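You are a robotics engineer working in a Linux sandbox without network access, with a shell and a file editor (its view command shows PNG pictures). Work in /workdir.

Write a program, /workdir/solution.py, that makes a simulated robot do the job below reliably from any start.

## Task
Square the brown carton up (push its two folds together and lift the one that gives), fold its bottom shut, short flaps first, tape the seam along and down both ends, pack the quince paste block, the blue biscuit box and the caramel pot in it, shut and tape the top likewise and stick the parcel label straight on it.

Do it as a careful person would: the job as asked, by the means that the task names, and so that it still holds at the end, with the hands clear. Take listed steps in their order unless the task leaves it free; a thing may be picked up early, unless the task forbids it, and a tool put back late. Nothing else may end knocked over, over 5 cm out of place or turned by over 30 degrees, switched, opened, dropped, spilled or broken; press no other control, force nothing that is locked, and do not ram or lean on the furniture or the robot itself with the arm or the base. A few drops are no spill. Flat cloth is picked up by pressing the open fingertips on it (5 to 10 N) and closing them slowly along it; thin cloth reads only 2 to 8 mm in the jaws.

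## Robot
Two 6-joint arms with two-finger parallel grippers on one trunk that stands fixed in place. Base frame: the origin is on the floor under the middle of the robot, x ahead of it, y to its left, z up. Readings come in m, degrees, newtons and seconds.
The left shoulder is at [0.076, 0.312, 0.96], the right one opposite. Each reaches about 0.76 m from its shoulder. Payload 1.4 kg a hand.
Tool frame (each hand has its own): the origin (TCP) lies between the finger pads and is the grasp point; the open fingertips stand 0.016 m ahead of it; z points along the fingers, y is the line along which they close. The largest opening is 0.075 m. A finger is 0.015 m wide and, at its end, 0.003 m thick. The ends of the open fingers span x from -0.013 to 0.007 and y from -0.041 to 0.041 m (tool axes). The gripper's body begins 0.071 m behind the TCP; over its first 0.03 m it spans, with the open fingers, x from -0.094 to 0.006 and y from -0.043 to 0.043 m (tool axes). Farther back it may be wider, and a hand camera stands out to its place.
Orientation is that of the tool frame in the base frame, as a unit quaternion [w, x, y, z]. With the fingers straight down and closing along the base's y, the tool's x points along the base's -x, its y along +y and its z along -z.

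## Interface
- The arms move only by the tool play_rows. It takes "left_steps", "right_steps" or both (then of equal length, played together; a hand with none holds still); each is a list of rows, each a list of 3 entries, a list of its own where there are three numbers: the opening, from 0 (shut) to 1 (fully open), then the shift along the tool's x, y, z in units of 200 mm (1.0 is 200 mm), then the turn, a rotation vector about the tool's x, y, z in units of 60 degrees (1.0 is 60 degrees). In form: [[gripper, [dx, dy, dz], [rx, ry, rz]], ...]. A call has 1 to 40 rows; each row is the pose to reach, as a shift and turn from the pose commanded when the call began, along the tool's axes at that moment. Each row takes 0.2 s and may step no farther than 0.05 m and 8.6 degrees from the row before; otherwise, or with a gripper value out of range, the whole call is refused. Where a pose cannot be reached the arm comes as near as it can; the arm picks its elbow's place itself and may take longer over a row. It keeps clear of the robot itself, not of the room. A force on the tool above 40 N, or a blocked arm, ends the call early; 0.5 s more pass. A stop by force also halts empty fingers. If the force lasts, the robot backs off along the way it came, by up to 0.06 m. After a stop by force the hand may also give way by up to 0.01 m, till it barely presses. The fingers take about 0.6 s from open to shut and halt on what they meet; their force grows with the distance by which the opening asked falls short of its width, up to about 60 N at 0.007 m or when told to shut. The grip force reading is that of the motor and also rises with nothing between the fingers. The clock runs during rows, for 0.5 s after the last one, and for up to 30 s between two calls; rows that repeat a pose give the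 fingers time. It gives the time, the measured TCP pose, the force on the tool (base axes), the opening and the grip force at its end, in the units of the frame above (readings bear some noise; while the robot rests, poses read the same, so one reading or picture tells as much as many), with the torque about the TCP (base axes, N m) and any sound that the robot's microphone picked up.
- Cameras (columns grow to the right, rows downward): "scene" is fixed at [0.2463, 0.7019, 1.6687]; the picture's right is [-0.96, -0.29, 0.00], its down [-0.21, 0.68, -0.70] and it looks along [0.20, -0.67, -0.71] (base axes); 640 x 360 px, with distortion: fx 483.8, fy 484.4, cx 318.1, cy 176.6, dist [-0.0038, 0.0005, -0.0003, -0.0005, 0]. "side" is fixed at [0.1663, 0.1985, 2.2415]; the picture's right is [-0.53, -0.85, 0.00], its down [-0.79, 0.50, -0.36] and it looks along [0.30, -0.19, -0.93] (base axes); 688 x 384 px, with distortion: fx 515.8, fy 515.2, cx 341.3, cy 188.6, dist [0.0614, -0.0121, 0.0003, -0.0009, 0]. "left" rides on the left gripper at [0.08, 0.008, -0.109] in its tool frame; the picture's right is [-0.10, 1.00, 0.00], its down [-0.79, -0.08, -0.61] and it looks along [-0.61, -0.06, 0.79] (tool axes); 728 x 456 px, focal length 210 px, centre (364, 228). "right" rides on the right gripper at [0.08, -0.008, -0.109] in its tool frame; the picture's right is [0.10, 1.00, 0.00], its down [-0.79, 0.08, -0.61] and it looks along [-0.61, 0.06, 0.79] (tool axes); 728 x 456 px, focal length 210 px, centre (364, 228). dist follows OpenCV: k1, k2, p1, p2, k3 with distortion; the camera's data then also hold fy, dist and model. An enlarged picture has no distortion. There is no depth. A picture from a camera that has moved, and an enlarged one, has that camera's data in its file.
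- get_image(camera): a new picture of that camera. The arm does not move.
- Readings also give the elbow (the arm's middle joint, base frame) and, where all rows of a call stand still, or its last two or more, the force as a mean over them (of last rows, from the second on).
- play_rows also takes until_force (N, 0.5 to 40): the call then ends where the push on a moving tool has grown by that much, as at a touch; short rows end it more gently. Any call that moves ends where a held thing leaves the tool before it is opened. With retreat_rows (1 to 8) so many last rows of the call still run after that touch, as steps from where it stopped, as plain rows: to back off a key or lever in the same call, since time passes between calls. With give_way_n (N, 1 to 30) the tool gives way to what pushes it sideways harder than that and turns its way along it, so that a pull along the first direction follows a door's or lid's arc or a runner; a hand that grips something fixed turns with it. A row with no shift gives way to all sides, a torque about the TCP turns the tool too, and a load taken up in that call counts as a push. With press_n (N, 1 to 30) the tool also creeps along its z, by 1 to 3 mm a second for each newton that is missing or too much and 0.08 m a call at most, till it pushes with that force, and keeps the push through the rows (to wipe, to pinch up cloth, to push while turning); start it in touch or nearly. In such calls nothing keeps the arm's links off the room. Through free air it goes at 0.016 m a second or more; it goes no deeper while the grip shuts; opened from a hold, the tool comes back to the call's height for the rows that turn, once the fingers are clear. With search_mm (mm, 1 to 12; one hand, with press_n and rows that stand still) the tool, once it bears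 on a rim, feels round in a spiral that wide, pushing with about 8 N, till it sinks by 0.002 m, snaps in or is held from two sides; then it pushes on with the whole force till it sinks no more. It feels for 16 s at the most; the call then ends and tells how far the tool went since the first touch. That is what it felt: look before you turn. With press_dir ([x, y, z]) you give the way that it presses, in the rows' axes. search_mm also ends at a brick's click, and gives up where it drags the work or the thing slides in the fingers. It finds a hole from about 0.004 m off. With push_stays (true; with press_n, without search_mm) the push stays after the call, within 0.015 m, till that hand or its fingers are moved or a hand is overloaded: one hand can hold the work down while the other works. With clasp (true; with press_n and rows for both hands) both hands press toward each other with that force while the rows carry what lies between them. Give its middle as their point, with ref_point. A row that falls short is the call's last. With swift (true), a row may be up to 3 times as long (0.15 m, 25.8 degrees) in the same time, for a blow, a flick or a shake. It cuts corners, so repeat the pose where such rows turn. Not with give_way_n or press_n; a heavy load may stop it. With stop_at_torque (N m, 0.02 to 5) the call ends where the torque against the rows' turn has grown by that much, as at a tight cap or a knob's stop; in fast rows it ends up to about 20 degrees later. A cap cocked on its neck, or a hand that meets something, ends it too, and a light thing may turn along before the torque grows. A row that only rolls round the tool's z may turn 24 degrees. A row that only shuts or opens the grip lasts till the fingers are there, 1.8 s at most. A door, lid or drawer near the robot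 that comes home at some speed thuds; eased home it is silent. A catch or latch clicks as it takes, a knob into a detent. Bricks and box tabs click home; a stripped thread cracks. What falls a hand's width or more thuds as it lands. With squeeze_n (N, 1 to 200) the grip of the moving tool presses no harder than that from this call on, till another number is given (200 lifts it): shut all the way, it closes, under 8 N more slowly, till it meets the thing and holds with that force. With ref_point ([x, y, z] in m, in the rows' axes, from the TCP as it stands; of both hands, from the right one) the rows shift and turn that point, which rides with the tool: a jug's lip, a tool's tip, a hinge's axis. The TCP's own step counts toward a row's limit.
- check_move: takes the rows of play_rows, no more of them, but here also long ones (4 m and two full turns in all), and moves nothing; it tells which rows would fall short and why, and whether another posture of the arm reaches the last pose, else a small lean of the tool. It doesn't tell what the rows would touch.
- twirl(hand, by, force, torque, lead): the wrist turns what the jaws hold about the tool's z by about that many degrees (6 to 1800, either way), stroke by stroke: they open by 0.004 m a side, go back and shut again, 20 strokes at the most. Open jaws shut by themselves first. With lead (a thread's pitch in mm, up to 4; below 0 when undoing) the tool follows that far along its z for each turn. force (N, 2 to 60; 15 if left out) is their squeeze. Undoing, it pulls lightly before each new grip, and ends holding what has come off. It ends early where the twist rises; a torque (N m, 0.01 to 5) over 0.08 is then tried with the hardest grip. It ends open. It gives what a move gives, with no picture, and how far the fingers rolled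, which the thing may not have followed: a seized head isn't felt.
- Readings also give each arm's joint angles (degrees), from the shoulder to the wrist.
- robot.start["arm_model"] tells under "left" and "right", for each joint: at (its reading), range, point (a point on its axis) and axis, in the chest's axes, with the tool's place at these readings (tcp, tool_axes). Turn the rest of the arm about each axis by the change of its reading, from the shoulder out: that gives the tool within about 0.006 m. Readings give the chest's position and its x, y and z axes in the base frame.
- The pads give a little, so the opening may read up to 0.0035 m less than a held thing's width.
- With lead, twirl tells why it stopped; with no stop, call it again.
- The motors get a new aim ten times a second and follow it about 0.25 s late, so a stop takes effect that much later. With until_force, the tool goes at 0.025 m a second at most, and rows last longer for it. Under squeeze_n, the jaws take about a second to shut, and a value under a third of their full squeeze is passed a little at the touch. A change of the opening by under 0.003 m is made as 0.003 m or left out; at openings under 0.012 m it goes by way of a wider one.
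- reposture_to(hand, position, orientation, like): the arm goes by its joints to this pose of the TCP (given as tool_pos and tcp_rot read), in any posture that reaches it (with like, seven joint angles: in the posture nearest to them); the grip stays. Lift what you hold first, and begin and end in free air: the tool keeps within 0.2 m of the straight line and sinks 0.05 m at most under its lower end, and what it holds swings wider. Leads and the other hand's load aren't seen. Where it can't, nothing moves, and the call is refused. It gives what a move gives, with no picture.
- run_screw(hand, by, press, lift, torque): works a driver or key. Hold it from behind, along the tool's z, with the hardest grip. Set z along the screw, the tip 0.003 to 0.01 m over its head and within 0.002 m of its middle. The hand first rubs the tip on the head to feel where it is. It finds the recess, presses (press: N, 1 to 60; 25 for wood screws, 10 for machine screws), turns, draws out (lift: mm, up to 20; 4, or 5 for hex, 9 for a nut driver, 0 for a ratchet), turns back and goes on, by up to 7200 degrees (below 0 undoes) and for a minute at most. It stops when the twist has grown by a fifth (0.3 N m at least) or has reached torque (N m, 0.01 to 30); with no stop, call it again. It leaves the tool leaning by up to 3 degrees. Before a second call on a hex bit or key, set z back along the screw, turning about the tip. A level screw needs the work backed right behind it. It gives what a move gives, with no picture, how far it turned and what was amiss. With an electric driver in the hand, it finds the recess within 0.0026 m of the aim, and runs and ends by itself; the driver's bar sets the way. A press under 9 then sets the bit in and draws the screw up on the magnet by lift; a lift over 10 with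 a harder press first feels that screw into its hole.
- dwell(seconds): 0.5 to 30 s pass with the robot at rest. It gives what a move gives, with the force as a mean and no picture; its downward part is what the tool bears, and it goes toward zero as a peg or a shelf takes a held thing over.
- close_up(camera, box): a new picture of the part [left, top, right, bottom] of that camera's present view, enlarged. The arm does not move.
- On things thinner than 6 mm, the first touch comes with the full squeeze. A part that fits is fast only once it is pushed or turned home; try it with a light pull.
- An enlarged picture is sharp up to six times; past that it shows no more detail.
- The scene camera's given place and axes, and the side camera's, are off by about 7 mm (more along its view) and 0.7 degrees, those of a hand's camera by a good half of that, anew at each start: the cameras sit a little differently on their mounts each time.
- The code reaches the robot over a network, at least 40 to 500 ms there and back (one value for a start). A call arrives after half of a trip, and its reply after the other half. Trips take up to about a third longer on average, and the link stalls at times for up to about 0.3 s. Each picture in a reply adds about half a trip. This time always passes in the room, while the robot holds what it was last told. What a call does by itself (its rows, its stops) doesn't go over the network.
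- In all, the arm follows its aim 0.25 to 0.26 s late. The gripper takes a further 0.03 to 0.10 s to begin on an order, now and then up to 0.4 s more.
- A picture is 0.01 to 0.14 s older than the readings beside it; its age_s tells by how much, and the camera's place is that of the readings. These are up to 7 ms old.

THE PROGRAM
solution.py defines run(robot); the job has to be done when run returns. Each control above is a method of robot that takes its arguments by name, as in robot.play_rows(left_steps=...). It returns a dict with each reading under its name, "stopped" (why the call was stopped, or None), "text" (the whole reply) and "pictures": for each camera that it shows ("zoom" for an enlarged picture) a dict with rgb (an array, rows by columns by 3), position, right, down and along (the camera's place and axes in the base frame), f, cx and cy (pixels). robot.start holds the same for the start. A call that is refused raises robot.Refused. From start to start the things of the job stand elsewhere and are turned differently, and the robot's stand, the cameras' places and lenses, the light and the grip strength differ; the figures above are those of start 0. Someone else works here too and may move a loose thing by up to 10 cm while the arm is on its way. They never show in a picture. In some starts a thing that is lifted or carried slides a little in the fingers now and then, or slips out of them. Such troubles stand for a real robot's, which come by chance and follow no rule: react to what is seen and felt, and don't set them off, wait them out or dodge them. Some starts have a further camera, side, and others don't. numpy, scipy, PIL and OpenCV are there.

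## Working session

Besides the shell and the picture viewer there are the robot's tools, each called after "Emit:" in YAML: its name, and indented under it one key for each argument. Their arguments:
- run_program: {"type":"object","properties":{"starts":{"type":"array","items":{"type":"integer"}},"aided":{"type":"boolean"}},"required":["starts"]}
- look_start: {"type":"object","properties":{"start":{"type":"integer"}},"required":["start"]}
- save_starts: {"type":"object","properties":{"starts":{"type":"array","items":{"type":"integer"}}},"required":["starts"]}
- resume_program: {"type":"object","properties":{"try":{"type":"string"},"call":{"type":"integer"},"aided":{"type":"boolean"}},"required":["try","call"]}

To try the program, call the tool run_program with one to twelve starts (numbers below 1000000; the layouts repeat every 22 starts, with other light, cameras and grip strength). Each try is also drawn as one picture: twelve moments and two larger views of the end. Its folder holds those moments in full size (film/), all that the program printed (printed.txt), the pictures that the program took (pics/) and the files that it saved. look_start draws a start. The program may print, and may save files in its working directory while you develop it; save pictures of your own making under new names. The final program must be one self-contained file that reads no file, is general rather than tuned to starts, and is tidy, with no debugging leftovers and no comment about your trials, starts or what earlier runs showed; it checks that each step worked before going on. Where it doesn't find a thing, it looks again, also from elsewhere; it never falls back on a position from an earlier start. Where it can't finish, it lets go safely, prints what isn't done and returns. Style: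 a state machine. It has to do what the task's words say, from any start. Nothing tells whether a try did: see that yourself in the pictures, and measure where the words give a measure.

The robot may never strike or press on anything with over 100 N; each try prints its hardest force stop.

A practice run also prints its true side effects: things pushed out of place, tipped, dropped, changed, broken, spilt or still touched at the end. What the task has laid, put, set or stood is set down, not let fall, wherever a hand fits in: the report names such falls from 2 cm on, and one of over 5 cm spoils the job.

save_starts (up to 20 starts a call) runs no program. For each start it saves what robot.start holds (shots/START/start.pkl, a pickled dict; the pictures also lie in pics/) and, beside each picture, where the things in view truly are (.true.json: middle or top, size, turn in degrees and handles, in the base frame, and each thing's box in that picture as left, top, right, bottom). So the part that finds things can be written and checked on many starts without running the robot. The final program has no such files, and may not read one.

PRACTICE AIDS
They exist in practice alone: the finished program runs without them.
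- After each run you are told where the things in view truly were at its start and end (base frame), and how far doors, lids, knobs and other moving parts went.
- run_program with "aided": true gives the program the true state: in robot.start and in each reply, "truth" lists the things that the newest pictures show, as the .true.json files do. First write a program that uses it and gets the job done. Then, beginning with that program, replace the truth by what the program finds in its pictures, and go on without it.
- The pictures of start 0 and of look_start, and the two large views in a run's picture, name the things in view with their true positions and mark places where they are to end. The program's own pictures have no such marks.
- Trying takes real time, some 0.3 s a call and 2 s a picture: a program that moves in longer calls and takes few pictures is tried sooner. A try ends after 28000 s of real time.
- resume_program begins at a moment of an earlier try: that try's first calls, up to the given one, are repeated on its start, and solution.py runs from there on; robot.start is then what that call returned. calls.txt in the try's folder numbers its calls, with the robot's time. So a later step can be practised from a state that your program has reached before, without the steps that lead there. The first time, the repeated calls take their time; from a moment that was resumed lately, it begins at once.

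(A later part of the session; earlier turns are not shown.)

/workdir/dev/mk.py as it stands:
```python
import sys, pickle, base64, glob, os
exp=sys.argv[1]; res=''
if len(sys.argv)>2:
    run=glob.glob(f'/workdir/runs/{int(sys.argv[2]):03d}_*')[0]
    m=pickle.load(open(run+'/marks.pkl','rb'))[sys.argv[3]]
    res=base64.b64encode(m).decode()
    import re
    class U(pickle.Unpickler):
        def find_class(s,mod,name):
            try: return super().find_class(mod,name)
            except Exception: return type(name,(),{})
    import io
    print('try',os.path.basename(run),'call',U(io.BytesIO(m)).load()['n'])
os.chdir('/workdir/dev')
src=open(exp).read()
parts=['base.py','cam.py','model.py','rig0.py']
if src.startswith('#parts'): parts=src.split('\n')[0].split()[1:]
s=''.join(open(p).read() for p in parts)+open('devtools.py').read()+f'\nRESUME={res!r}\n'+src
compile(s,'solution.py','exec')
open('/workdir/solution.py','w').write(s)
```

```bash
cd /workdir/src; cat z_job.py; cat x8.py; cat mk.py
```

```text
# ================================================================ the job


def near(place, spot, distance, degrees):
    return norm(place[:2] - spot[:2]) < distance and abs(wrap(place[2] - spot[2])) < degrees


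class Job:
    """The state machine. A working state does one step; "inspect" then looks at the carton and names the next state."""

    def __init__(self, robot):
        self.rig = Rig(robot)
        self.scene = Scene(self.rig)
        self.done = []
        self.tries = collections.Counter()

    def work(self, state="survey"):
        while state != "finished":
            self.tries[state, len(self.done)] += 1
            if self.tries[state, len(self.done)] > (40 if state == "inspect" else 4):
                break
            try:
                state = getattr(self, state)() or "inspect"
            except (Trouble, self.rig.robot.Refused) as trouble:
                print(f"{state}: {trouble}")
                self.let_go()
                state = "survey" if state == "survey" else "inspect"
        print("The job is done." if state == "finished" else f"Stopped at '{state}'.")

    def let_go(self):
        """Takes both hands off the work; what they carry goes back to its place."""
        rig = self.rig
        for h in reversed(HANDS):
            put_back = self.scene.put_back[h] if rig.opening(h) > 0.015 else None
            here = rig.tool(h)
            try:
                rig.cmd[h] = rig.order(h, here) if put_back else here
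                rig.sync(h)
                if put_back:
                    rig.move(h, rig.order(h, shifted(here, max(0.03, 1.0 - here[2, 3]) * Z)), step=0.015)
                    put_back()
                else:
                    rig.jaws(**{h: min(0.075, rig.opening(h) + 0.015)})
                    back = shifted(here @ pose(-0.06 * Z), 0.02 * Z)
                    rig.move(h, rig.eased(h, back), rig.eased(h, shifted(back, max(0.0, 1.02 - back[2, 3]) * Z)), step=0.015)
            except (Trouble, rig.robot.Refused) as trouble:
                print(f"letting go: {trouble}")
            self.scene.put_back[h] = rig.load[h] = None

    # ---- states that look

    def survey(self):
        self.scene.survey(POSTURES)
        self.scene.home()
        for name in (*GOODS, GUN, LABEL):
            if name not in self.scene.places:
                self.scene.seek(name)
        return "clear"

    def inspect(self):
        scene = self.scene
        views = scene.find_carton()
        if scene.box is None:
            if not all(out_of_way(scene, name, scene.places[name]) for name in GOODS):
                return "clear"
            if 83 < scene.tube[3] < 98:
                return "stand"
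            return "square" if near(scene.tube, opening_spot(scene), 0.025, 8) else "drag"
        end = "bottom" if scene.legs else "top"
        first, second = scene.box[4] > 32, scene.box[6] > 32
        if first and second:
            if f"{end} taped" not in self.done:
                if not (self.tries["tape", len(self.done)] and taped(scene, views)):
                    return "tape"
                self.done.append(f"{end} taped")
            if scene.legs:
                return "turn"
            return "label" if label_on_top(scene, views) is None else "finished"
        if first:
            return "second_flap"
        if not near(scene.box, packing_spot(scene), 0.025, 10):
            return "place"
        if max(scene.box[[4, 6]]) > 4 and not self.tries["spread", len(self.done)]:
            return "spread"
        if not scene.legs and self.unpacked():
            if "flared" not in self.done:
                return "flare"
            name = self.unpacked()[0]
            return "pack" if ready(scene, name, scene.places[name]) else "bring"
        return "first_flaps"

    # ---- states that work

    def clear(self):
        clear_table(self.scene)

    def drag(self):
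        drag_flat(self.scene)

    def square(self):
        square_up(self.scene)

    def stand(self):
        stand_up(self.scene)

    def place(self):
        shift_open_carton(self.scene, packing_spot(self.scene))

    def spread(self):
        spread_long_flaps(self.scene)

    def flare(self):
        if not self.tries["spread", len(self.done)]:
            spread_long_flaps(self.scene)
        flare_short_flaps(self.scene)
        self.done.append("flared")

    def first_flaps(self):
        fold_short_flaps(self.scene)
        fold_first_long_flap(self.scene)

    def second_flap(self):
        carry_by_flap(self.scene, taping_spot(self.scene), flap_pinch(self.scene.box[6]))
        fold_second_long_flap(self.scene)

    def tape(self):
        tape_seam(self.scene)

    def turn(self):
        turn_over(self.scene)

    def unpacked(self):
        return [name for name in PACKING if name not in self.done]

    def bring(self):
        make_ready(self.scene, self.unpacked()[0])

    def pack(self):
        name = self.unpacked()[0]
        pack(self.scene, name)
        self.done.append(name)

    def label(self):
        stick_label(self.scene)


def run(robot):
    Job(robot).work()
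import builtins
LOG=open('log.txt','w',buffering=1)
def print(*a,**k): builtins.print(*a,**k,file=LOG)
say=builtins.print
def report(job):
    scene,rig=job.scene,job.rig; th=rig.robot.fresh
    try:
        if scene.box is None: tube_err(scene,'  ',scene.share[0])
        else: box_err(scene,'  ',scene.share[0])
        if scene.share[1]: print('   (wide search %d)'%scene.share[1])
        if scene.box is not None:
            b,z,_=true_box(th,scene.box[2]); F=placed(b[0],b[1],z,b[2])
            if job.done and job.done[-1] in GOODS:
                print('   goods',*[n[0]+fm(1000*apply(inv(F),t['centre']))+'y%.0f t%.0f'%(wrap(t['yaw']-b[2],180),t['tilt']) for n in job.done if n in GOODS for t in [rig.robot.th.get(TRUE_NAME[n])] if t])
            if 'top taped' in job.done and 'parcel label' in th:
                t=th['parcel label']; print('   true label',fm(1000*apply(inv(F),t['centre'])),'yaw%.0f'%wrap(t['yaw']+90-b[2],180),'tilt',t['tilt'],fm(1000*(vec(*t['foot_top_z'])-z)))
    except Exception as e: print('   report failed',repr(e))
class Stop(Exception): pass
def run(robot):
    scene,rig,extra=begin(robot)
    job=Job.__new__(Job); job.rig,job.scene,job.done,job.tries=rig,scene,[],collections.Counter(); state='survey'; trail=[]
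    if extra: state,job.done,job.tries=extra
    tracing=[False]; _play=Rig.play
    def play(self,*a,**k):
        try: _play(self,*a,**k)
        finally:
            if tracing[0] and scene.box is None:
                n=rig.robot.n; save_views([rig.zoom(scene.overview,vec(.6,.15,.78),0.2)],'z%03d'%n,{}); print('  @%d'%n,*[k[0]+fm(true_place(rig.robot.th,k)*(1000,1000,1)) for k in GOODS],fm(1000*apply(rig.tool('left'),TIP)))
            if tracing[0] and scene.box is not None:
                n=rig.robot.n; rig.robot.fresh={}; save_views([rig.zoom(scene.overview,scene.rim()[:3,3],0.17)],'z%03d'%n,dict(rig.robot.fresh))
                try:
                    t,z,tilt=true_box(rig.robot.fresh,scene.box[2]); F=inv(placed(t[0],t[1],z,t[2]))
                    print('  @%d'%n,fm(t*(1000,1000,1,1,1,1,1,1)),'tilt%.0f'%tilt,*[h[0]+fm(1000*apply(F@rig.tool(h),STRAIGHT_EDGE))+'o%.0f'%(1000*rig.opening(h)) for h in HANDS])
                except Exception as e: print('  @%d'%n,repr(e))
    Rig.play=play
    def wrap_state(name):
        f=getattr(job,name)
        def g():
            if name!='inspect':
                tries=job.tries.copy(); tries[name,len(job.done)]-=1
                if scene.overview is not None: mark(scene,'%s%d'%(name,rig.robot.n),(name,job.done,tries))
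                if name in STOP_AT and trail: raise Stop()
                trail.append(name)
            tracing[0]=name in TRACE
            try: r=f()
            except (Trouble,robot.Refused) as e:
                trail.append('!%d[%s]'%(rig.robot.n,str(e)[:60])); status(rig,'\n   at trouble'); save_views([rig.look('scene')],'t%03d'%rig.robot.n,dict(rig.robot.th)); show_truth(rig); raise
            if name=='inspect': report(job)
            if name in ('survey','clear'): things(scene,'  ')
            return r
        setattr(job,name,g)
    for n,f in list(Job.__dict__.items()):
        if callable(f) and n not in ('__init__','work','let_go','unpacked'): wrap_state(n)
    try: job.work(state)
    except Stop: pass
    except Exception: traceback.print_exc(file=LOG); trail.append('CRASH')
    say(' '.join(trail)); say(job.done)

import zlib, sys, pickle, base64, glob, os, io
exp=sys.argv[1]; res=''
if len(sys.argv)>2:
    a=sys.argv[2].split(':'); run=glob.glob(f'/workdir/runs/{int(a[0]):03d}_'+('start'+a[1] if len(a)>1 else '*'))[0]
    m=pickle.load(open(run+'/marks.pkl','rb'))[sys.argv[3]]
    res=base64.b64encode(m).decode()
    class U(pickle.Unpickler):
        def find_class(s,mod,name):
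            try: return super().find_class(mod,name)
            except Exception: return type(name,(),{})
    print('try',os.path.basename(run),'call',U(io.BytesIO(zlib.decompress(m))).load()['n'])
os.chdir('/workdir/src')
s=''.join(open(p).read() for p in sorted(glob.glob('?_*.py')))
if exp!='final': s+=open('devtools.py').read()+f'\nRESUME={res!r}\n'+open(exp).read()+'STOP_AT=%r;TRACE=%r\n'%(os.environ.get('STOP','').split(','),os.environ.get('TRACE','').split(','))
compile(s,'solution.py','exec')
open('/workdir/solution.py','w').write(s)
```

```bash
cd /workdir/src; cat c_models.py d_vision.py
```

```text
# ================================================================ the things

TABLE = 0.74
OTHER, TOP, CARDBOARD, WHITE, DARK, RED, BLUE, AMBER, UNSEEN = range(9)   # colours; TOP is the table's


def on_table(x):
    return placed(x[0], x[1], TABLE, x[2])


def prism(outline, low, high):
    return np.array([(x, y, z) for z in (low, high) for x, y in outline])


def oblong(length, width, x=0.0, y=0.0):
    return [(x + a * length / 2, y + b * width / 2) for a, b in ((1, 1), (-1, 1), (-1, -1), (1, -1))]


def disc(radius, x=0.0, y=0.0):
    return [(x + radius * cosd(a), y + radius * sind(a)) for a in range(0, 360, 18)]


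class Kind:
    """What a thing looks like: convex bodies over its place on the table, its colours, the one that tells it, and its white face."""

    def __init__(self, bodies, colours, telling, period, face=None, around=(TOP,)):
        self.bodies, self.colours, self.telling, self.period, self.face, self.around = bodies, colours, telling, period, face, around
        self.size = np.ptp(np.concatenate(bodies), axis=0)

    def at(self, T):
        parts = [([apply(T, body) for body in self.bodies], self.colours, self.around)]
        if self.face is not None:
            parts.append(([apply(T, self.face)], (WHITE,), (OTHER, CARDBOARD, RED, BLUE, AMBER)))
        return parts


QUINCE, BISCUITS, POT, GUN, LABEL, FLAT = "quince paste block", "biscuit box", "caramel pot", "tape gun", "label", "flat carton"
GOODS = (QUINCE, BISCUITS, POT)
KINDS = {
    QUINCE: Kind([prism(oblong(0.099, 0.051), 0.001, 0.035)], (RED, WHITE, CARDBOARD), RED, 180, prism(oblong(0.072, 0.039), 0.0355, 0.036)),
    BISCUITS: Kind([prism(oblong(0.110, 0.050), 0, 0.042)], (BLUE, WHITE), BLUE, 180, prism(oblong(0.110, 0.050), 0.0415, 0.042)),
    POT: Kind([prism(disc(0.0262), 0, 0.048)], (WHITE, AMBER, CARDBOARD, RED, OTHER), WHITE, 10, prism(disc(0.0266), 0.0375, 0.048)),
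    GUN: Kind([prism(oblong(0.125, 0.022, -0.091, -0.017), 0.014, 0.044), prism(disc(0.055, 0.0325, 0.0075), 0.004, 0.054)], (RED, AMBER), RED, 360),
    LABEL: Kind([prism(oblong(0.114, 0.076), 0.0748, 0.075)], (WHITE,), WHITE, 180, around=(TOP, DARK)),
}

# The carton's frame lies in the middle of the squared tube: x from bottom to top, y from the right wall
# to the left one, z from the front wall, which lies on the table at first, to the back wall.

LONG, SHORT, HIGH, CARD = 0.21, 0.14, 0.101, 0.0035
FLAP, SLOT = 0.071, 0.004
WALLS = ("front", "left", "back", "right")
FLAPS = [(wall, end) for end in ("bottom", "top") for wall in WALLS]
BOX_CORNERS = np.array(list(itertools.product((-0.5, 0.5), repeat=3)))


def wall_frame(wall, square=90.0):
    """Middle of a wall's inner face, its direction round the tube, its outward normal and its length."""
    up, foot = vec(0, -cosd(square), sind(square)), vec(0, 0, -SHORT / 2)
    if wall in ("front", "back"):
        return (foot, Y, -Z, LONG) if wall == "front" else (foot + SHORT * up, Y, Z, LONG)
    s = 1 if wall == "left" else -1
    return foot + s * LONG / 2 * Y + SHORT / 2 * up, up, s * vec(0, sind(square), cosd(square)), SHORT


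def flap_frame(wall, end, angle, square=90.0):
    """Middle of a flap's hinge, the hinge's direction, the way to its edge, its outer normal and its width."""
    middle, along, out, length = wall_frame(wall, square)
    axis = X if end == "top" else -X
    hinge = middle + out * CARD / 2 + axis * (HIGH / 2 - (0 if length == LONG else 0.004))
    c, s = cosd(angle), sind(angle)
    return hinge, along, c * axis - s * out, c * out + s * axis, length - 2 * SLOT


def panels(T, square, flaps):
    """The corners of the four walls and the eight flaps."""
    boards = []
    for wall in WALLS:
        middle, along, out, length = wall_frame(wall, square)
        boards.append(middle + out * CARD / 2 + BOX_CORNERS @ [length * along, (HIGH - (0 if length == LONG else 0.008)) * X, CARD * out])
    for wall, end in FLAPS:
        hinge, along, way, normal, width = flap_frame(wall, end, flaps.get((wall, end), 0.0), square)
        boards.append(hinge + way * FLAP / 2 + BOX_CORNERS @ [width * along, FLAP * way, CARD * normal])
    return list(apply(T, np.array(boards)))


FLAT_TO_TUBE = pose((0, SHORT / 2, SHORT / 2 + CARD))
KINDS[FLAT] = Kind(panels(FLAT_TO_TUBE, 2.0, {}), (CARDBOARD,), CARDBOARD, 180)


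def lying(x):
    """The boards of the tube that lies at (x, y, yaw) with its corner at an angle."""
    return panels(on_table(x) @ FLAT_TO_TUBE, x[3], {})


def rim_frame(x, legs):
    """The middle of the standing carton's rim, with x along the seam; with legs it stands on open flaps."""
    return placed(x[0], x[1], TABLE + HIGH + (FLAP if legs else CARD / 2), x[2])


def standing(x, legs):
    """The boards of the carton that stands at (x, y, heading), then its corner's angle and its four upper flaps'."""
    tube = pose((cosd(x[3]) * SHORT / 2, 0, -HIGH / 2), np.column_stack([Z, X, Y]))
    flaps = {(wall, "top"): angle for wall, angle in zip(WALLS, x[4:])}
    flaps.update({(wall, "bottom"): 0.0 if legs else 90.0 for wall in WALLS})
    return panels(rim_frame(x, legs) @ tube, x[3], flaps)


# The gun's own frame lies in the middle of the roller: x from the handle to the roller, y toward the blade.

ROLLER = 0.012
GUN_ON_TABLE = pose((0.1415, -0.0505, 0.029))
GUN_GRIP = pose((-0.2, 0.0335, 0), aim(rot(Y, -28) @ -Z, -X))
HANDLE_END = np.array([vec(-0.274, 0.0325, 0) + np.multiply(corner, vec(0.0185, 0.006, 0.013) + 0.0054 * unit(way))
                       for corner in itertools.product((-1, 1), repeat=3) for way in itertools.product((0, 1), repeat=3) if any(way)])


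def gun_at(x, z, rise):
    """The gun upright over the seam, in the rim frame; its handle rises from the way to the near end."""
    handle = sind(rise) * Z - cosd(rise) * X
    return pose((x, 0, z), np.column_stack([-handle, cross(Y, handle), -Y]))



# ---- clearances


def hand_balls(width):
    """The gripper and its camera as balls (x, y, z, radius) in the tool frame."""
    balls = []
    for z in (0.013, 0.005, -0.006, -0.02, -0.038, -0.06):
        depth = (TIP[2] - z) / 0.087
        r = 0.002 + 0.009 * depth
        for x in np.linspace(0.006 - r, r - 0.011 - 0.081 * depth, 2 + int(4 * depth)):
            balls += [(x, s * (width / 2 + r), z, r) for s in (-1, 1)]
    balls += [(x, y, -0.087, 0.017) for x in np.linspace(-0.08, -0.008, 4) for y in (-0.03, 0, 0.03)]
    balls += [(x, 0, -0.12, 0.007) for x in np.linspace(0, 0.06, 5)]
    return np.array(balls + [(-0.044, 0, -0.125, 0.034), (-0.044, 0, -0.166, 0.04), (0.08, 0, -0.112, 0.016)])


OPEN_HAND, SHUT_HAND = hand_balls(0.075), hand_balls(0.0)
CARTON_BALLS = vec(*[(x, y, z, 0.004) for x in np.linspace(-LONG / 2, LONG / 2, 13) for y in np.linspace(-SHORT / 2, SHORT / 2, 9)
                     for z in (-0.028, -0.098) if abs(x) == LONG / 2 or abs(y) == SHORT / 2])


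def block(T, middle, size):
    """An obstacle: the map into its own frame and its half sizes."""
    return inv(T @ pose(middle)), vec(*size) / 2


TABLE_TOP = block(np.eye(4), (0, 0, TABLE - 0.1), (3, 3, 0.2))
ROBOT_BODY = block(np.eye(4), (0, 0, 0.44), (0.33, 1.2, 0.88))


def clearance(T, balls, blocks):
    """The least gap between the balls of a thing at T and the blocks."""
    gaps = [1.0]
    for into, half in blocks:
        d = np.abs(apply(into @ T, balls[:, :3])) - half
        gaps.append((np.linalg.norm(np.maximum(d, 0), axis=1) + np.minimum(d.max(1), 0) - balls[:, 3]).min())
    return min(gaps)

# ================================================================ seeing


def tones(rgb):
    """How warm, how red and how light each pixel is."""
    log = np.log(cv2.GaussianBlur(rgb.astype(np.float32), (0, 0), 0.7) + 6)
    return np.dstack([log[..., 0] - log[..., 2], log[..., 0] - log[..., 1], log.mean(2)])


def table_tone(rgb):
    """The table is the coldest large thing in most pictures."""
    tone = tones(rgb)[::3, ::3].reshape(-1, 3)
    lit = tone[tone[:, 2] >= min(3.6, np.median(tone[:, 2]))]
    return np.median(lit[lit[:, 0] < np.percentile(lit[:, 0], 4) + 0.12], axis=0)


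def colours_of(rgb, table):
    """Names the colour of each pixel, judged against the table's tone."""
    warm, red, light = np.moveaxis(tones(rgb) - table, 2, 0)
    bare = np.float32((np.abs(warm) < 0.1) & (light > -1.1))[::4, ::4]
    shade = cv2.GaussianBlur(bare * np.float32(light[::4, ::4]), (0, 0), 8) / (cv2.GaussianBlur(bare, (0, 0), 8) + 0.02)
    shade = np.minimum(cv2.resize(shade, light.shape[::-1]), 0)
    colours = np.select(
        [red > 0.5 + 0.28 * warm, (warm > 1.12) & (red < 0.5 * warm), (warm > 0.56) & (red < 0.51 * warm), warm > 0.56,
         warm < -0.2, (warm > 0.12) & (light > 0.08 + 1.2 * shade), warm < 0.12 - 0.17 * np.clip(light, -0.7, 0)],
        [RED, AMBER, CARDBOARD, OTHER, BLUE, WHITE, TOP], DARK).astype(np.uint8)
    colours[light < -1.25] = DARK
    return colours


def colour_at(view, uv):
    uv = np.asarray(uv, np.float32)
    return cv2.remap(view.colours, uv[..., 0], uv[..., 1], cv2.INTER_NEAREST, borderValue=UNSEEN)


def among(found, colours):
    table = np.zeros(UNSEEN + 1, bool)
    table[list(colours)] = True
    return table[found]


def outline(view, T, bodies, spacing=5.0):
    """Points on the bodies' common outline as (corner, corner, share between them), their pixels and outward normals."""
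    corners = np.concatenate(bodies)
    local = apply(inv(T), corners)
    if local[:, 2].min() < 0.015:
        return None
    uv = local[:, :2] / local[:, 2:] * view.f + view.c
    height, width = view.colours.shape
    cover, edges, first = np.zeros((height, width), np.uint8), [], 0
    for body in bodies:
        hull = first + cv2.convexHull(uv[first:first + len(body)].astype(np.float32), returnPoints=False).ravel()
        cv2.fillConvexPoly(cover, np.int32(np.clip(uv[hull], -2e4, 2e4) * 8), 1, shift=3)
        edges.append(np.column_stack([hull, np.roll(hull, -1)]))
        first += len(body)
    edges = np.concatenate(edges)
    run = uv[edges[:, 1]] - uv[edges[:, 0]]
    length = np.linalg.norm(run, axis=1) + 1e-9
    count = np.minimum(np.round(length / spacing), 80).astype(int)
    which = np.repeat(np.arange(len(edges)), count)
    share = (np.arange(len(which)) - np.repeat(np.cumsum(count) - count, count) + 0.5) / count[which]
    a, b = edges[which].T
    points = local[a] + share[:, None] * (local[b] - local[a])
    at, normal = points[:, :2] / points[:, 2:] * view.f + view.c, (run[:, ::-1] * (1, -1) / length[:, None])[which]
    beside = np.int32(np.round(at + 2.5 * normal))
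    free = (beside > 3).all(1) & (beside < (width - 4, height - 4)).all(1)
    free[free] = cover[beside[free, 1], beside[free, 0]] == 0
    return (a[free], b[free], share[free], at[free], normal[free]) if free.any() else None


def edge_near(view, at, normal, radius, inner, outer):
    """How far along each normal the colour changes from inner to outer (nan if it doesn't), and where it speaks against an edge."""
    reach = np.arange(-radius - 3, radius + 4)
    line = (at[:, None] + reach[:, None] * normal[:, None]).astype(np.float32)
    found = colour_at(view, line)
    inside, outside = among(found, inner), among(found, outer)
    tone = cv2.remap(view.rgb, line[..., 0], line[..., 1], cv2.INTER_LINEAR).astype(np.float32)
    change = np.linalg.norm(tone[:, 2:] - tone[:, :-2], axis=2)
    gate = (inside[:, :-6] | inside[:, 1:-5]) & (outside[:, 6:] | outside[:, 5:-1])
    best = np.argmax(gate * change[:, 2:-2] / (1 + np.abs(reach[3:-3]) / radius), axis=1)
    rows = np.arange(len(at))
    before, peak, after = (change[rows, best + k] for k in (1, 2, 3))
    shift = best - radius + np.clip((after - before) / np.maximum(2 * (2 * peak - before - after), 1e-3), -1, 1)
    middle = radius + 3
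    against = (found[:, middle - 3] == TOP) & (found[:, middle + 3] == TOP) | inside[:, middle - 3] & inside[:, middle + 3]
    return np.where(gate[rows, best], shift, np.nan), against


def fit(views, model, start, spread, radii=(12, 6, 3, 3), places=None, likely=None):
    """The parameters that lay the model's outlines on the pictures' edges.

    model(x) lists things as (bodies, own colours, colours around); places(x), if given, the cameras' poses.
    Also returns, for each thing, how many outline points agree with the pictures and how many speak against them."""
    x, spread = np.array(start, float), np.asarray(spread, float)
    places = places or (lambda x: [view.T for view in views])
    f, c = np.array([view.f for view in views]), np.array([view.c for view in views])
    for radius in radii:
        marks, first, things, cameras = [], 0, model(x), places(x)
        votes = np.zeros((len(things), 2))
        for k, (bodies, inner, outer) in enumerate(things):
            for i, view in enumerate(views):
                points = outline(view, cameras[i], bodies)
                if points:
                    a, b, share, at, normal = points
                    shift, against = edge_near(view, at, normal, radius, inner, outer)
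                    agree = np.abs(shift) < 2
                    votes[k] += agree.sum(), (against & ~agree).sum()
                    marks.append(np.column_stack([a + first, b + first, np.full(len(a), i), share, at + shift[:, None] * normal, normal]))
            first += sum(map(len, bodies))
        marks = np.concatenate(marks or [np.zeros((0, 8))])
        marks = marks[~np.isnan(marks[:, 4])]
        if len(marks) < 8:
            break
        a, b, i = marks[:, :3].astype(int).T

        def misfit(x):
            corners, T = np.concatenate([body for thing in model(x) for body in thing[0]]), np.array(places(x))[i]
            local = np.einsum("nji,nj->ni", T[:, :3, :3], corners[a] + marks[:, 3:4] * (corners[b] - corners[a]) - T[:, :3, 3])
            return ((local[:, :2] / local[:, 2:] * f[i] + c[i] - marks[:, 4:6]) * marks[:, 6:]).sum(1)

        off = misfit(x)
        slope = np.column_stack([(misfit(x + 0.01 * spread * e) - off) / 0.01 for e in np.eye(len(x))])
        step, hold = np.zeros(len(x)), 2.0 * radius
        for scale in np.geomspace(radius, radius / 5, 8):
            weight = 1 / (1 + ((off + slope @ step) / scale) ** 2)
            step = np.linalg.solve(slope.T * weight @ slope + hold * np.eye(len(x)), -slope.T @ (weight * off) - hold * (x - (start if likely is None else likely)) / spread)
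        x = x + step * spread
    return x, votes


def contrast(view, bodies):
    """How plainly the picture shows an edge, whatever its colours, along each body's own outline."""
    steps = [np.zeros(10)]
    for points in filter(None, (outline(view, view.T, [body], 3.0) for body in bodies)):
        sides = np.float32([points[3] + s * points[4] for s in (-1.5, 1.5)])
        inner, outer = np.log(cv2.remap(view.rgb, sides[..., 0], sides[..., 1], cv2.INTER_LINEAR) + 12.0)
        steps.append(np.minimum(np.linalg.norm(inner - outer, axis=1), 0.6))
    return float(np.concatenate(steps).mean() / 0.6)


def best_shift(view, bodies, T, shifts):
    """The shift in the frame T with which the bodies show most plainly, and that contrast."""
    score, shift = max((contrast(view, [apply(T, body + shift) for body in bodies]) - norm(shift), shift) for shift in itertools.product(*shifts))
    return vec(*shift), score


# ---- top views

CELL = 0.004
GRID = np.dstack(np.meshgrid(np.arange(0.2, 1.0, CELL), np.arange(-0.9, 0.62, CELL), indexing="ij"))


def top_view(views, z):
    """For each colour, the share of the views that show it at each cell of a level; hands in the way don't count."""
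    points = np.dstack([GRID, np.full(GRID.shape[:2], z)])
    counts = np.zeros((UNSEEN + 1,) + GRID.shape[:2], np.float32)
    for view in views:
        found = colour_at(view, view.project(points))
        counts += found == np.arange(UNSEEN + 1)[:, None, None]
    return counts / (counts[:UNSEEN].sum(0) - 0.7 * counts[DARK] + 0.3)


def stamp(kind, yaw, grown=0):
    half = int(np.abs(np.concatenate(kind.bodies)[:, :2]).max() * 1.3 / CELL) + 8
    mask = np.zeros((2 * half + 1, 2 * half + 1), np.uint8)
    for body in kind.bodies:
        cv2.fillConvexPoly(mask, cv2.convexHull(np.int32(((body @ rot(Z, yaw).T)[:, 1::-1] / CELL + half) * 8)), 1, shift=3)
    return cv2.dilate(mask, np.ones((2 * grown + 1,) * 2, np.uint8)).astype(np.float32)


def candidates(views, kind, count=3):
    """The likeliest places of a thing on the table, as (x, y, yaw)."""
    high = np.concatenate(kind.bodies)[:, 2].max()
    low, top = top_view(views, TABLE + max(0.008, high - 0.036)), top_view(views, TABLE + high - 0.003)
    own = top[list(kind.colours)].sum(0)
    inside = own + low[kind.telling] + top[WHITE] * (WHITE in kind.colours)
    scores, yaws = [], np.arange(0, kind.period, 10.0) - kind.period // 20 * 10
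    for yaw in yaws:
        core = stamp(kind, yaw)
        ring = stamp(kind, yaw, 5) - stamp(kind, yaw, 2)
        scores.append(cv2.filter2D(inside, -1, core / core.sum()) - 1.5 * cv2.filter2D(own, -1, ring / ring.sum()))
    turn, score, found = np.argmax(scores, axis=0), np.max(scores, axis=0), []
    for _ in range(count):
        cell = np.unravel_index(np.argmax(score), score.shape)
        found.append(vec(*GRID[cell], yaws[turn[cell]]))
        score[np.linalg.norm(GRID - GRID[cell], axis=2) < 0.04] = -9
    return found
```

```bash
cd /workdir/src; cat e_survey.py f_scene.py; cat devtools.py; ls /workdir; ls /workdir/runs | tail -20
```

```text
def agreement(votes):
    return votes[0] / (votes[0] + votes[1] + 12.0)


def refine(views, name, guess, radii=(12, 6, 3, 3)):
    """A thing's place near a guess, and how well the pictures agree with it."""
    kind = KINDS[name]
    x, votes = fit(views, lambda x: kind.at(on_table(x)), guess, (0.02, 0.02, 15 if kind.period > 10 else 1e-3), radii)
    return x, agreement(votes.sum(0))


def find(views, name, taken=()):
    """A thing's place as (x, y, yaw), or None."""
    tries = [refine(views, name, guess) for guess in candidates(views, KINDS[name], 4)]
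    tries = [t for t in tries if all(norm(t[0][:2] - other[:2]) > 0.04 for other in taken)]
    x, share = max(tries, key=lambda t: t[1], default=(None, 0))
    return x if share > 0.6 else None


# ================================================================ calibration
# The joints stand some degrees off their readings. Things of known size, seen from several
# postures, fit all pictures only with the right offsets, which gives these and the cameras' true places.

POSTURES = np.array([(-3, -12, 104, 57, 81, -15), (29, -7, 110, 59, 90, -56), (40, -12, 134, 26, 128, 45), (14, 38, 63, 64, 89, -20),
                     (9, 27, 62, 55, 72, 35), (-13, 40, 48, 70, 55, -35), (-30, -2, 110, 60, 52, 20), (-3, -8, 89, 51, 68, -75),
                     (7, -28, 102, 61, 80, -5), (25, 5, 80, 62, 105, 70)], float)


class Calibration:
    """Fits the joints' offsets, the arms' feet and the cameras' mounts to a set of views."""

    def __init__(self, views):
        self.views = views
        self.cameras = sorted({view.camera for view in views})
        self.sagged = [None if view.joints is None else view.joints + sag(view.camera, view.joints) for view in views]
        self.seat = {view.camera: view.seat for view in views}
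        self.spread = np.concatenate([vec(0.7, 0.5, 0.6, 3, 2.5, 2.5)] * 2 + [vec(15, 8, 6, 15, 8, 6)] +
                                     [vec(2, 2, 3.5, 0.25, 0.25, 0.25) * (1 if c in HANDS else 1.7) for c in self.cameras])
        self.x = np.zeros(len(self.spread))

    def unpack(self, x):
        x = x[:len(self.spread)].reshape(-1, 6)
        mount = {c: self.seat[c] @ pose(d[:3] / 1000, spin(d[3:])) @ inv(self.seat[c]) for c, d in zip(self.cameras, x[3:])}
        return dict(zip(HANDS, x[:2])), dict(zip(HANDS, x[2].reshape(2, 3) / 1000)), mount

    def places(self, x):
        offset, shift, mount = self.unpack(x)
        return [(np.eye(4) if q is None else shifted(forward(v.camera, q + offset[v.camera]), shift[v.camera])) @ mount[v.camera] @ v.seat
                for v, q in zip(self.views, self.sagged)]

    def improve(self, things, radii):
        """Refits everything to the things, {name: place}; returns their new places and the agreement."""
        n = len(self.spread)

        def model(x):
            return [part for name, p in zip(things, x[n:].reshape(-1, 3)) for part in KINDS[name].at(on_table(p))]
        spread = np.concatenate([self.spread] + [(0.05, 0.05, 10 if KINDS[name].period > 10 else 1e-3) for name in things])
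        x, votes = fit(self.views, model, np.concatenate([self.x, *things.values()]), spread, radii, self.places, np.r_[np.zeros(n), np.ravel(list(things.values()))])
        self.x = x[:n]
        for view, T in zip(self.views, self.places(x)):
            view.T = T
        return dict(zip(things, x[n:].reshape(-1, 3))), agreement(votes.sum(0))



def calibrate(rig, postures):
    """Looks round from the postures and corrects the rig; returns the views and the places of the things in them."""
    views = []
    for i, q in enumerate(postures):
        rig.travel({h: 0 for h in HANDS}, **{h: rig.true_pose(h, q) for h in HANDS})
        views += [rig.look(camera) for camera in rig.cameras if camera in HANDS or i % 6 == 0]
    for guess in candidates([view for view in views if view.joints is None], KINDS[FLAT]):
        calibration = Calibration(views)
        places, share = calibration.improve({FLAT: guess}, (40, 30, 20, 10, 5, 3))
        if share > 0.7:
            break
    else:
        raise Trouble("the flat carton is not to be seen")
    for name in (LABEL, GUN, BISCUITS, QUINCE, POT):
        place = find(views, name, places.values())
        if place is not None:
            places[name] = place
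    places, _ = calibration.improve(places, (6, 3, 3))
    rig.offset, rig.shift, rig.mount = calibration.unpack(calibration.x)
    rig.cmd = {h: rig.true_pose(h, inverse(h, rig.sent[h])) for h in HANDS}
    return views, places


# ================================================================ what is known of the table

HOME = {"left": vec(-8, -20, 109, 57, 63, -14), "right": vec(-24, -24, 104, 63, 58, -30)}
UPRIGHT, ONE_FOLDED, FOLDED, SHUT = (0, 0, 0, 0), (50, 86, 0, 86), (50, 86, 50, 86), (90, 90, 90, 90)


class Scene:
    """The places of the things and the carton's state, as last seen."""

    def __init__(self, rig):
        self.rig, self.places, self.overview, self.edges = rig, {}, None, None
        self.tube = None                      # the lying carton: x, y, yaw, corner
        self.box, self.legs = None, True      # the standing one: x, y, heading, corner, four flaps
        self.gun_home = None                  # where the gun belongs, while it is away
        self.put_back = dict.fromkeys(HANDS)  # for a hand that carries something, what sets that down again

    def survey(self, postures):
        views, self.places = calibrate(self.rig, postures)
        self.overview = next(view for view in views if view.camera == "scene")
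        flat = self.places.pop(FLAT)
        self.tube = vec(flat[0], flat[1], wrap(flat[2], 180), 2.0)
        bare = cv2.morphologyEx(np.uint8(top_view(views, TABLE)[TOP] > 0.5), cv2.MORPH_OPEN, np.ones((5, 5)))
        _, parts, sizes, _ = cv2.connectedComponentsWithStats(bare)
        cells = GRID[parts == 1 + np.argmax(sizes[1:, cv2.CC_STAT_AREA])]
        self.edges = cv2.convexHull(cells.astype(np.float32))

    def support(self, point):
        """How far a point lies inside the table's edge."""
        return cv2.pointPolygonTest(self.edges, (float(point[0]), float(point[1])), True)

    def home(self, *hands):
        self.rig.travel(**{h: self.rig.true_pose(h, HOME[h]) for h in hands or HANDS})

    def views(self, point, radius, hands=HANDS):
        return [self.rig.zoom(self.overview, point, radius)] + [self.rig.look(h) for h in hands]

    # ---- loose things

    def see(self, name, views):
        """Updates a thing's place from the views; tells whether it was found."""
        others = [place for other, place in self.places.items() if other != name]
        place, share = refine(views, name, self.places[name]) if name in self.places else (None, 0)
        if share < 0.55:
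            place = find(views, name, others)
        if place is not None:
            self.places[name] = place
        return place is not None

    def confirm(self, name, hand):
        """Makes sure, while the hand is on its way to it, that a thing is where it was seen."""
        known = self.places[name]
        if not self.see(name, self.views(on_table(known)[:3, 3] + 0.05 * Z, 0.18, [hand])):
            self.seek(name)
        elif norm((self.places[name] - known)[:2]) < 0.012:
            print('   confirm', name, fm((self.places[name] - known) * (1000, 1000, 1)))
            self.places[name] = known
            return
        raise Trouble(f"the {name} has moved")

    def seek(self, name):
        """Looks for a thing with all cameras, from one posture after another."""
        self.home()
        views = []
        for q in [None, *POSTURES[[6, 0, 3, 5, 4]]]:
            if q is not None:
                self.rig.travel(**{h: self.rig.true_pose(h, q) for h in HANDS})
            views += [self.rig.look(camera) for camera in self.rig.cameras]
            if self.see(name, views):
                return self.home()
        self.home()
        raise Trouble(f"the {name} is not to be seen")

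    def obstacles(self, but=None):
        blocks = []
        for name, place in self.places.items():
            T, corners = on_table(place), np.concatenate(KINDS[name].bodies)
            if name == LABEL:
                T = on_table((*place[:2], wrap(place[2], 180)))
                blocks.append(block(T, (0.026, 0, 0.037), (0.122, 0.12, 0.075)))
            if name != but:
                blocks.append(block(T, (corners.min(0) + corners.max(0)) / 2, KINDS[name].size))
        return blocks

    # ---- the carton

    def fit_carton(self, views, expected):
        """The lying tube's or the standing carton's values near the expected ones, and how well the pictures agree."""
        if len(expected) == 4:
            x, votes = fit(views, lambda x: [(lying(x), (CARDBOARD,), (TOP,))], expected, (0.025, 0.025, 9, 10), (30, 15, 8, 4, 3))
        else:
            x, votes = fit(views, lambda x: [(standing(x, self.legs), (CARDBOARD,), (TOP, WHITE))], expected,
                           (0.02, 0.02, 8, 3, 8, 8, 8, 8), (30, 15, 8, 4, 3))
        return x, agreement(votes[0])

    def carton_views(self, hands=HANDS, wider=0.0):
        if self.box is None:
            return self.views(apply(on_table(self.tube), (0, 0, 0.05)), 0.22 + wider, hands)
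        return self.views(self.rim()[:3, 3] - 0.04 * Z, 0.19 + wider, hands)

    def find_carton(self):
        """Sees where the carton is and how far it is folded; returns the views."""
        known = self.tube if self.box is None else self.box
        shapes = [known] + ([vec(*known[:3], corner) for corner in (2, 45, 90)] if self.box is None else
                            [vec(*known[:4], *flaps) for flaps in (UPRIGHT, (0, 50, 0, 50), ONE_FOLDED, FOLDED, SHUT)])
        self.home()
        views = self.carton_views()
        for attempt, posture in enumerate([None, None, *POSTURES[[8, 1, 4]]]):
            if posture is not None:
                self.rig.travel(**{h: self.rig.true_pose(h, posture) for h in HANDS})
            if attempt:
                views = self.carton_views(wider=0.13) + views[1:]
            moves = itertools.product(*[np.arange(-0.12, 0.13, 0.04)] * 2, (-25, 0, 25)) if attempt else [(0, 0, 0)]
            fits = [(*self.fit_carton(views[:3], shape + np.pad(move, (0, len(shape) - 3))), shape is known) for move in moves for shape in shapes]
            x, share = self.fit_carton(views, max(fits, key=lambda f: f[1] + 0.04 * f[2])[0])
            if share > (0.7 if attempt else 0.85):
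                self.tube, self.box = (x, None) if self.box is None else (None, x)
                self.share = share, attempt
                if posture is not None:
                    self.home()
                return views
        raise Trouble("the carton is not to be seen")

    def confirm_carton(self, hands):
        """Makes sure, while these hands are on their way to it, that the carton is where it was seen."""
        known = self.tube if self.box is None else self.box
        seen, share = self.fit_carton(self.carton_views(hands), known)
        print('   confirm', fm((seen - known)[:3] * (1000, 1000, 1)), '%.2f' % share)
        if norm((seen - known)[:2]) > 0.012 or abs(seen[2] - known[2]) > 6:
            raise Trouble("the carton has moved")

    def rim(self):
        return rim_frame(self.box, self.legs)

# ---------------------------------------------------------------- DEV ONLY
import pickle, zlib, base64, copy, traceback, time
from PIL import Image
np.set_printoptions(precision=4, suppress=True, linewidth=200)


class Spy:
    def __init__(self, robot, n):
        self._r = robot; self.n = n; self.start = robot.start; self.Refused = robot.Refused; self.last = None; self.th = {}; self.fresh = {}
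    def __getattr__(self, name):
        f = getattr(self._r, name)
        def g(**k):
            r = f(**k); self.n += 1; self.last = r; self.th.update({t['name']: t for t in r.get('truth') or []}); self.fresh.update({t['name']: t for t in r.get('truth') or []} if name in ('get_image', 'close_up') else {})
            extra = [l for l in r['text'].split('\n') if 'left the tool' not in l and not any(l.startswith(p) for p in ('t:', 'left_', 'right_', 'chest', 'taken', 'left joints allow', 'right joints allow', 'stops so far')) and 'times; it has' not in l and not l.startswith('heard: rip')]
            if extra and name not in ('check_move','reposture_to'): print('   [%d %s]' % (self.n, name), ' | '.join(extra).replace('; the commanded pose is now the measured one','')[:200])
            return r
        return g

def plain(o):
    return o
SAVED = {}
def mark(scene, name, extra=None):
    rig = scene.rig; keep = rig.robot; rig.robot = None; ov = scene.overview; rgb = ov.rgb; ov.rgb = None; ov.colours = np.zeros(ov.colours.shape, np.uint8)
    SAVED[name] = zlib.compress(pickle.dumps(dict(n=keep.n, rig=rig.__dict__, scene={k: v for k, v in scene.__dict__.items() if k not in ('rig', 'overview')}, ov=ov.__dict__, extra=extra)))
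    rig.robot = keep; ov.rgb = rgb
    pickle.dump(SAVED, open('marks.pkl', 'wb'))
    print('MARK', name, 't%.0f' % rig.now.get('t'))

def begin(robot):
    st = pickle.loads(zlib.decompress(base64.b64decode(RESUME))) if RESUME else None
    rig = Rig.__new__(Rig)
    spy = Spy(robot, st['n'] if st else 0)
    scene = Scene(rig)
    if st:
        rig.__dict__.update(st['rig']); rig.robot = spy; scene.__dict__.update(st['scene'])
        scene.overview = View.__new__(View); scene.overview.__dict__.update(st['ov'])
    else:
        rig.__init__(spy)
    return scene, rig, (st['extra'] if st else None)

def save(view, name, extra=None):
    Image.fromarray(view.rgb).save(name + '.png'); pickle.dump(dict(T=view.T, f=view.f, c=view.c, camera=view.camera, extra=extra), open(name + '.pkl', 'wb'))

def status(rig, tag='', hands=HANDS):
    out = []
    for h in hands:
        T = rig.tool(h); C = rig.cmd[h]
        out.append('%s p%s e%s %.1fd F%s o%.1f' % (h[0].upper(), fm(T[:3, 3] * 1000), fm((T[:3, 3] - C[:3, 3]) * 1000), angle_between(T, C), fm(rig.now[h+'_wrist_force']), rig.opening(h) * 1000))
    print(tag, ' | '.join(out))

def fm(v, d=0):
    return '(' + ','.join(('%.' + str(d) + 'f') % a for a in v) + ')'

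def zoom_at(rig, camera, p, half, name=None):
    z = rig.zoom(rig.look(camera), p, half)
    if name: save(z, name)
    return z

def truth(rig):
    return {t['name']: t for t in rig.now.get('truth') or []}

def true_carton(th, square=None):
    if not isinstance(th, dict): th = truth(th)
    for n in ('left', 'right', 'back'):
        t = th.get(f'brown carton {n} wall')
        if t: square = t['now'] if n != 'back' else 180 - t['now']
    if square is None: square = 90
    A, B, fl = [], [], {}
    for n, t in th.items():
        w = n.split()
        if n == 'brown carton': A.append(vec(0, 0, -0.07175)); B.append(t['centre'])
        elif n.endswith('wall'):
            m, _, o, _ = wall_frame(w[2], square); A.append(m + o * CARD / 2); B.append(t['centre'])
        elif n.endswith('flap'):
            h, _, d, _, _ = flap_frame(w[2], w[3], t['now'], square); A += [h, h + d * FLAP / 2]; B += [t['pivot'], t['centre']]; fl[w[2], w[3]] = t['now']
    A, B = np.array(A), np.array(B)
    if len(A) < 3: return None, square, fl
    R = Rotation.align_vectors(B - B.mean(0), A - A.mean(0))[0].as_matrix()
    T = pose(B.mean(0) - R @ A.mean(0), R)
    true_carton.res = np.abs(apply(T, A) - B).max()
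    return T, square, fl

def show_truth(rig, tag=''):
    T, sq, fl = true_carton(rig)
    if T is None: print(tag, 'T: ?'); return
    print(tag, 'T: sq%.1f' % sq, ' '.join('%s%s=%.0f' % (k[0][0], k[1][0], v) for k, v in sorted(fl.items()) if abs(v) > 0.9), 'p' + fm(T[:3, 3] * 1000), 'x' + fm(T[:3, 0], 2), 'y' + fm(T[:3, 1], 2))

def view_pose(rig, hand, target, direction, dist, floor=0.80):
    best = None
    for roll in range(0, 360, 10):
        for off in (0, 10, 20, 28):
            for sw in (-30, -15, 0, 15, 30):
                d = rot(X, sw) @ rot(Y, -off) @ Z
                d0 = unit(direction)
                A = aim(d0, rot(d0, roll) @ unit(np.cross(d0, vec(0.3, 0.5, 0.2))))
                R = A @ aim(d, X).T
                T = pose(vec(*target) - d0 * dist - R @ vec(0.08, 0, -0.109), R)
                low = min(apply(T, p)[2] for p in [(0, .045, .016), (0, -.045, .016), (-.094, .045, -.07), (-.094, -.045, -.07), (0.1, 0, -0.11)])
                s = min(rig.room(hand, T), 15) - abs(sw) * 0.1 - max(0, floor - low) * 2000
                if best is None or s > best[0]: best = (s, T)
    return best

PAL=np.uint8([(120,0,120),(60,90,130),(200,160,100),(255,255,255),(40,40,40),(255,0,0),(0,0,255),(255,200,0),(0,255,0)])
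TRUE_NAME={QUINCE:'quince paste block',BISCUITS:'blue biscuit box',POT:'caramel pot',GUN:'red tape gun',LABEL:'parcel label'}
def true_place(th,name):
    if name==FLAT:
        T=true_carton(th)[0]@inv(FLAT_TO_TUBE); return vec(T[0,3],T[1,3],heading(T[:3,0]))
    t=th.get(TRUE_NAME[name])
    return vec(np.nan,np.nan,np.nan) if t is None else vec(*t['centre'][:2],t['yaw']+(90 if name==LABEL else 0))
def wrap3(d,kind): return vec(d[0],d[1],wrap(d[2],kind.period))

def save_views(views, name, extra=None):
    pickle.dump(([dict(v.__dict__) for v in views], extra), open(name + '.pkl', 'wb'))
def things(scene, tag=''):
    th = scene.rig.robot.th
    print(tag, ' '.join('%s%s%s' % (n[0].upper(), fm(p * (1000, 1000, 1)), 'e' + fm(wrap3(p - true_place(th, n), KINDS[n]) * (1000, 1000, n != POT))) for n, p in scene.places.items() if n in GOODS))

def tube_err(scene, tag, share=None):
    T, sq, fl = true_carton(scene.rig.robot.fresh); F = T @ inv(FLAT_TO_TUBE)
    t = vec(F[0, 3], F[1, 3], heading(F[:3, 0]), sq)
    print(tag, 'tube', fm(scene.tube * (1000, 1000, 1, 1)), 'e', fm((scene.tube - t) * (1000, 1000, 1, 1)), 'tilt%.0f' % math.degrees(math.acos(min(1, F[2, 2]))), '' if share is None else 'a%.2f' % share)
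def true_box(th, hd):
    T, sq, fl = true_carton(th)
    end = 'top' if T[2, 0] > 0 else 'bottom'; up = T[:3, 0] * np.sign(T[2, 0])
    mid = apply(T, (0, -cosd(sq) * SHORT / 2, 0)) + up * HIGH / 2
    h = hd + wrap(heading(T[:3, 1]) - hd, 180); R = rot(Z, h)
    ang = [fl.get((max(WALLS, key=lambda w: (T[:3, :3] @ wall_frame(w, sq)[2]) @ (R @ d)), end), np.nan) for d in (-Y, X, Y, -X)]
    u = T[:3, :3] @ wall_frame('left', sq)[1]; u = R.T @ u; u = u * np.sign(u[1])
    return vec(mid[0], mid[1], h, math.degrees(math.atan2(u[1], -u[0])), *ang), mid[2], math.degrees(math.acos(min(1, up[2])))
def box_err(scene, tag, share=None):
    t, z, tilt = true_box(scene.rig.robot.fresh, scene.box[2]); k = (1000, 1000, 1, 1, 1, 1, 1, 1)
    print(tag, 'box', fm(t * k), 'e', fm((scene.box - t) * k), ('z%.0f tilt%.0f' % (1000 * z, tilt)) if tilt > 1.5 else '', '' if share is None else 'a%.2f' % share)
_views = Scene.views
def _v(self, *a, **k):
    self.rig.robot.fresh = {}
    v = _views(self, *a, **k); save_views(v, 'v%03d' % self.rig.robot.n, dict(self.rig.robot.fresh)); return v
Scene.views = _v

GUN_MIDDLE = vec(-0.1415, 0.0505, 0)
def true_roller(scene, G):
    rig = scene.rig; rig.robot.fresh = {}; rig.robot.get_image(camera='scene'); th = rig.robot.fresh
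    t = th.get('red tape gun'); S0 = rig.tool('right') @ inv(G)
    if t is None: return '(?)'
    def res(x):
        S = S0 @ pose(x[:3], Rotation.from_rotvec(x[3:]).as_matrix())
        return np.r_[apply(S, GUN_MIDDLE) - t['centre'], apply(S, GUN_MIDDLE + vec(-0.0934, -0.017, 0)) - t['handles'][0],
                     0.001 * (math.degrees(math.acos(S[2, 2])) - t['tilt']), 0.001 * wrap(heading(S[:3, 0]) - t['yaw']) * math.hypot(S[0, 0], S[1, 0]), 0.02 * x[3]]
    x = least_squares(res, np.zeros(6)).x
    b, z, _ = true_box(th, scene.box[2]); S = inv(placed(b[0], b[1], z, b[2])) @ S0 @ pose(x[:3], Rotation.from_rotvec(x[3:]).as_matrix())
    return 'T' + fm([*(1000 * S[:3, 3]), math.degrees(math.atan2(-S[2, 0], S[2, 1])), heading(cross(Z, S[:3, 2])), math.degrees(math.asin(S[2, 2]))])

def true_slide(rig, name, T):
    t = truth(rig).get(TRUE_NAME[name])
    return 'T?' if t is None else 'T' + fm(1000 * (apply(inv(T), t['centre']) - KINDS[name].size[2] / 2 * Z)) + 'tilt%.0f' % t['tilt']
_view = Rig.view
def _vw(self, reply, camera, name):
    v = _view(self, reply, camera, name)
    if isinstance(self.robot, Spy):
        with open('views.pkl', 'ab') as f: pickle.dump((self.robot.n, {k: x for k, x in v.__dict__.items() if k not in ('rgb', 'colours')}, np.median(self.table_tones[camera], axis=0), truth(self), {h: self.tool(h) for h in HANDS}), f)
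    return v
Rig.view = _vw
_follow = Gun.follow
def _fl(self):
    try: _follow(self)
    finally: print(' R' + fm(1000 * self.roller()) + true_roller(self.scene, self.grip))
Gun.follow = _fl
dev
mont.py
pics
runs
shots
solution.py
src
start0
074_start13
075_start13
076_start0
076_start13
076_start2
076_start9
077_start0
077_start13
077_start2
077_start9
078_start0
079_start0
080_start0
080_start1
080_start2
080_start3
080_start4
080_start5
080_start8
080_start9
```

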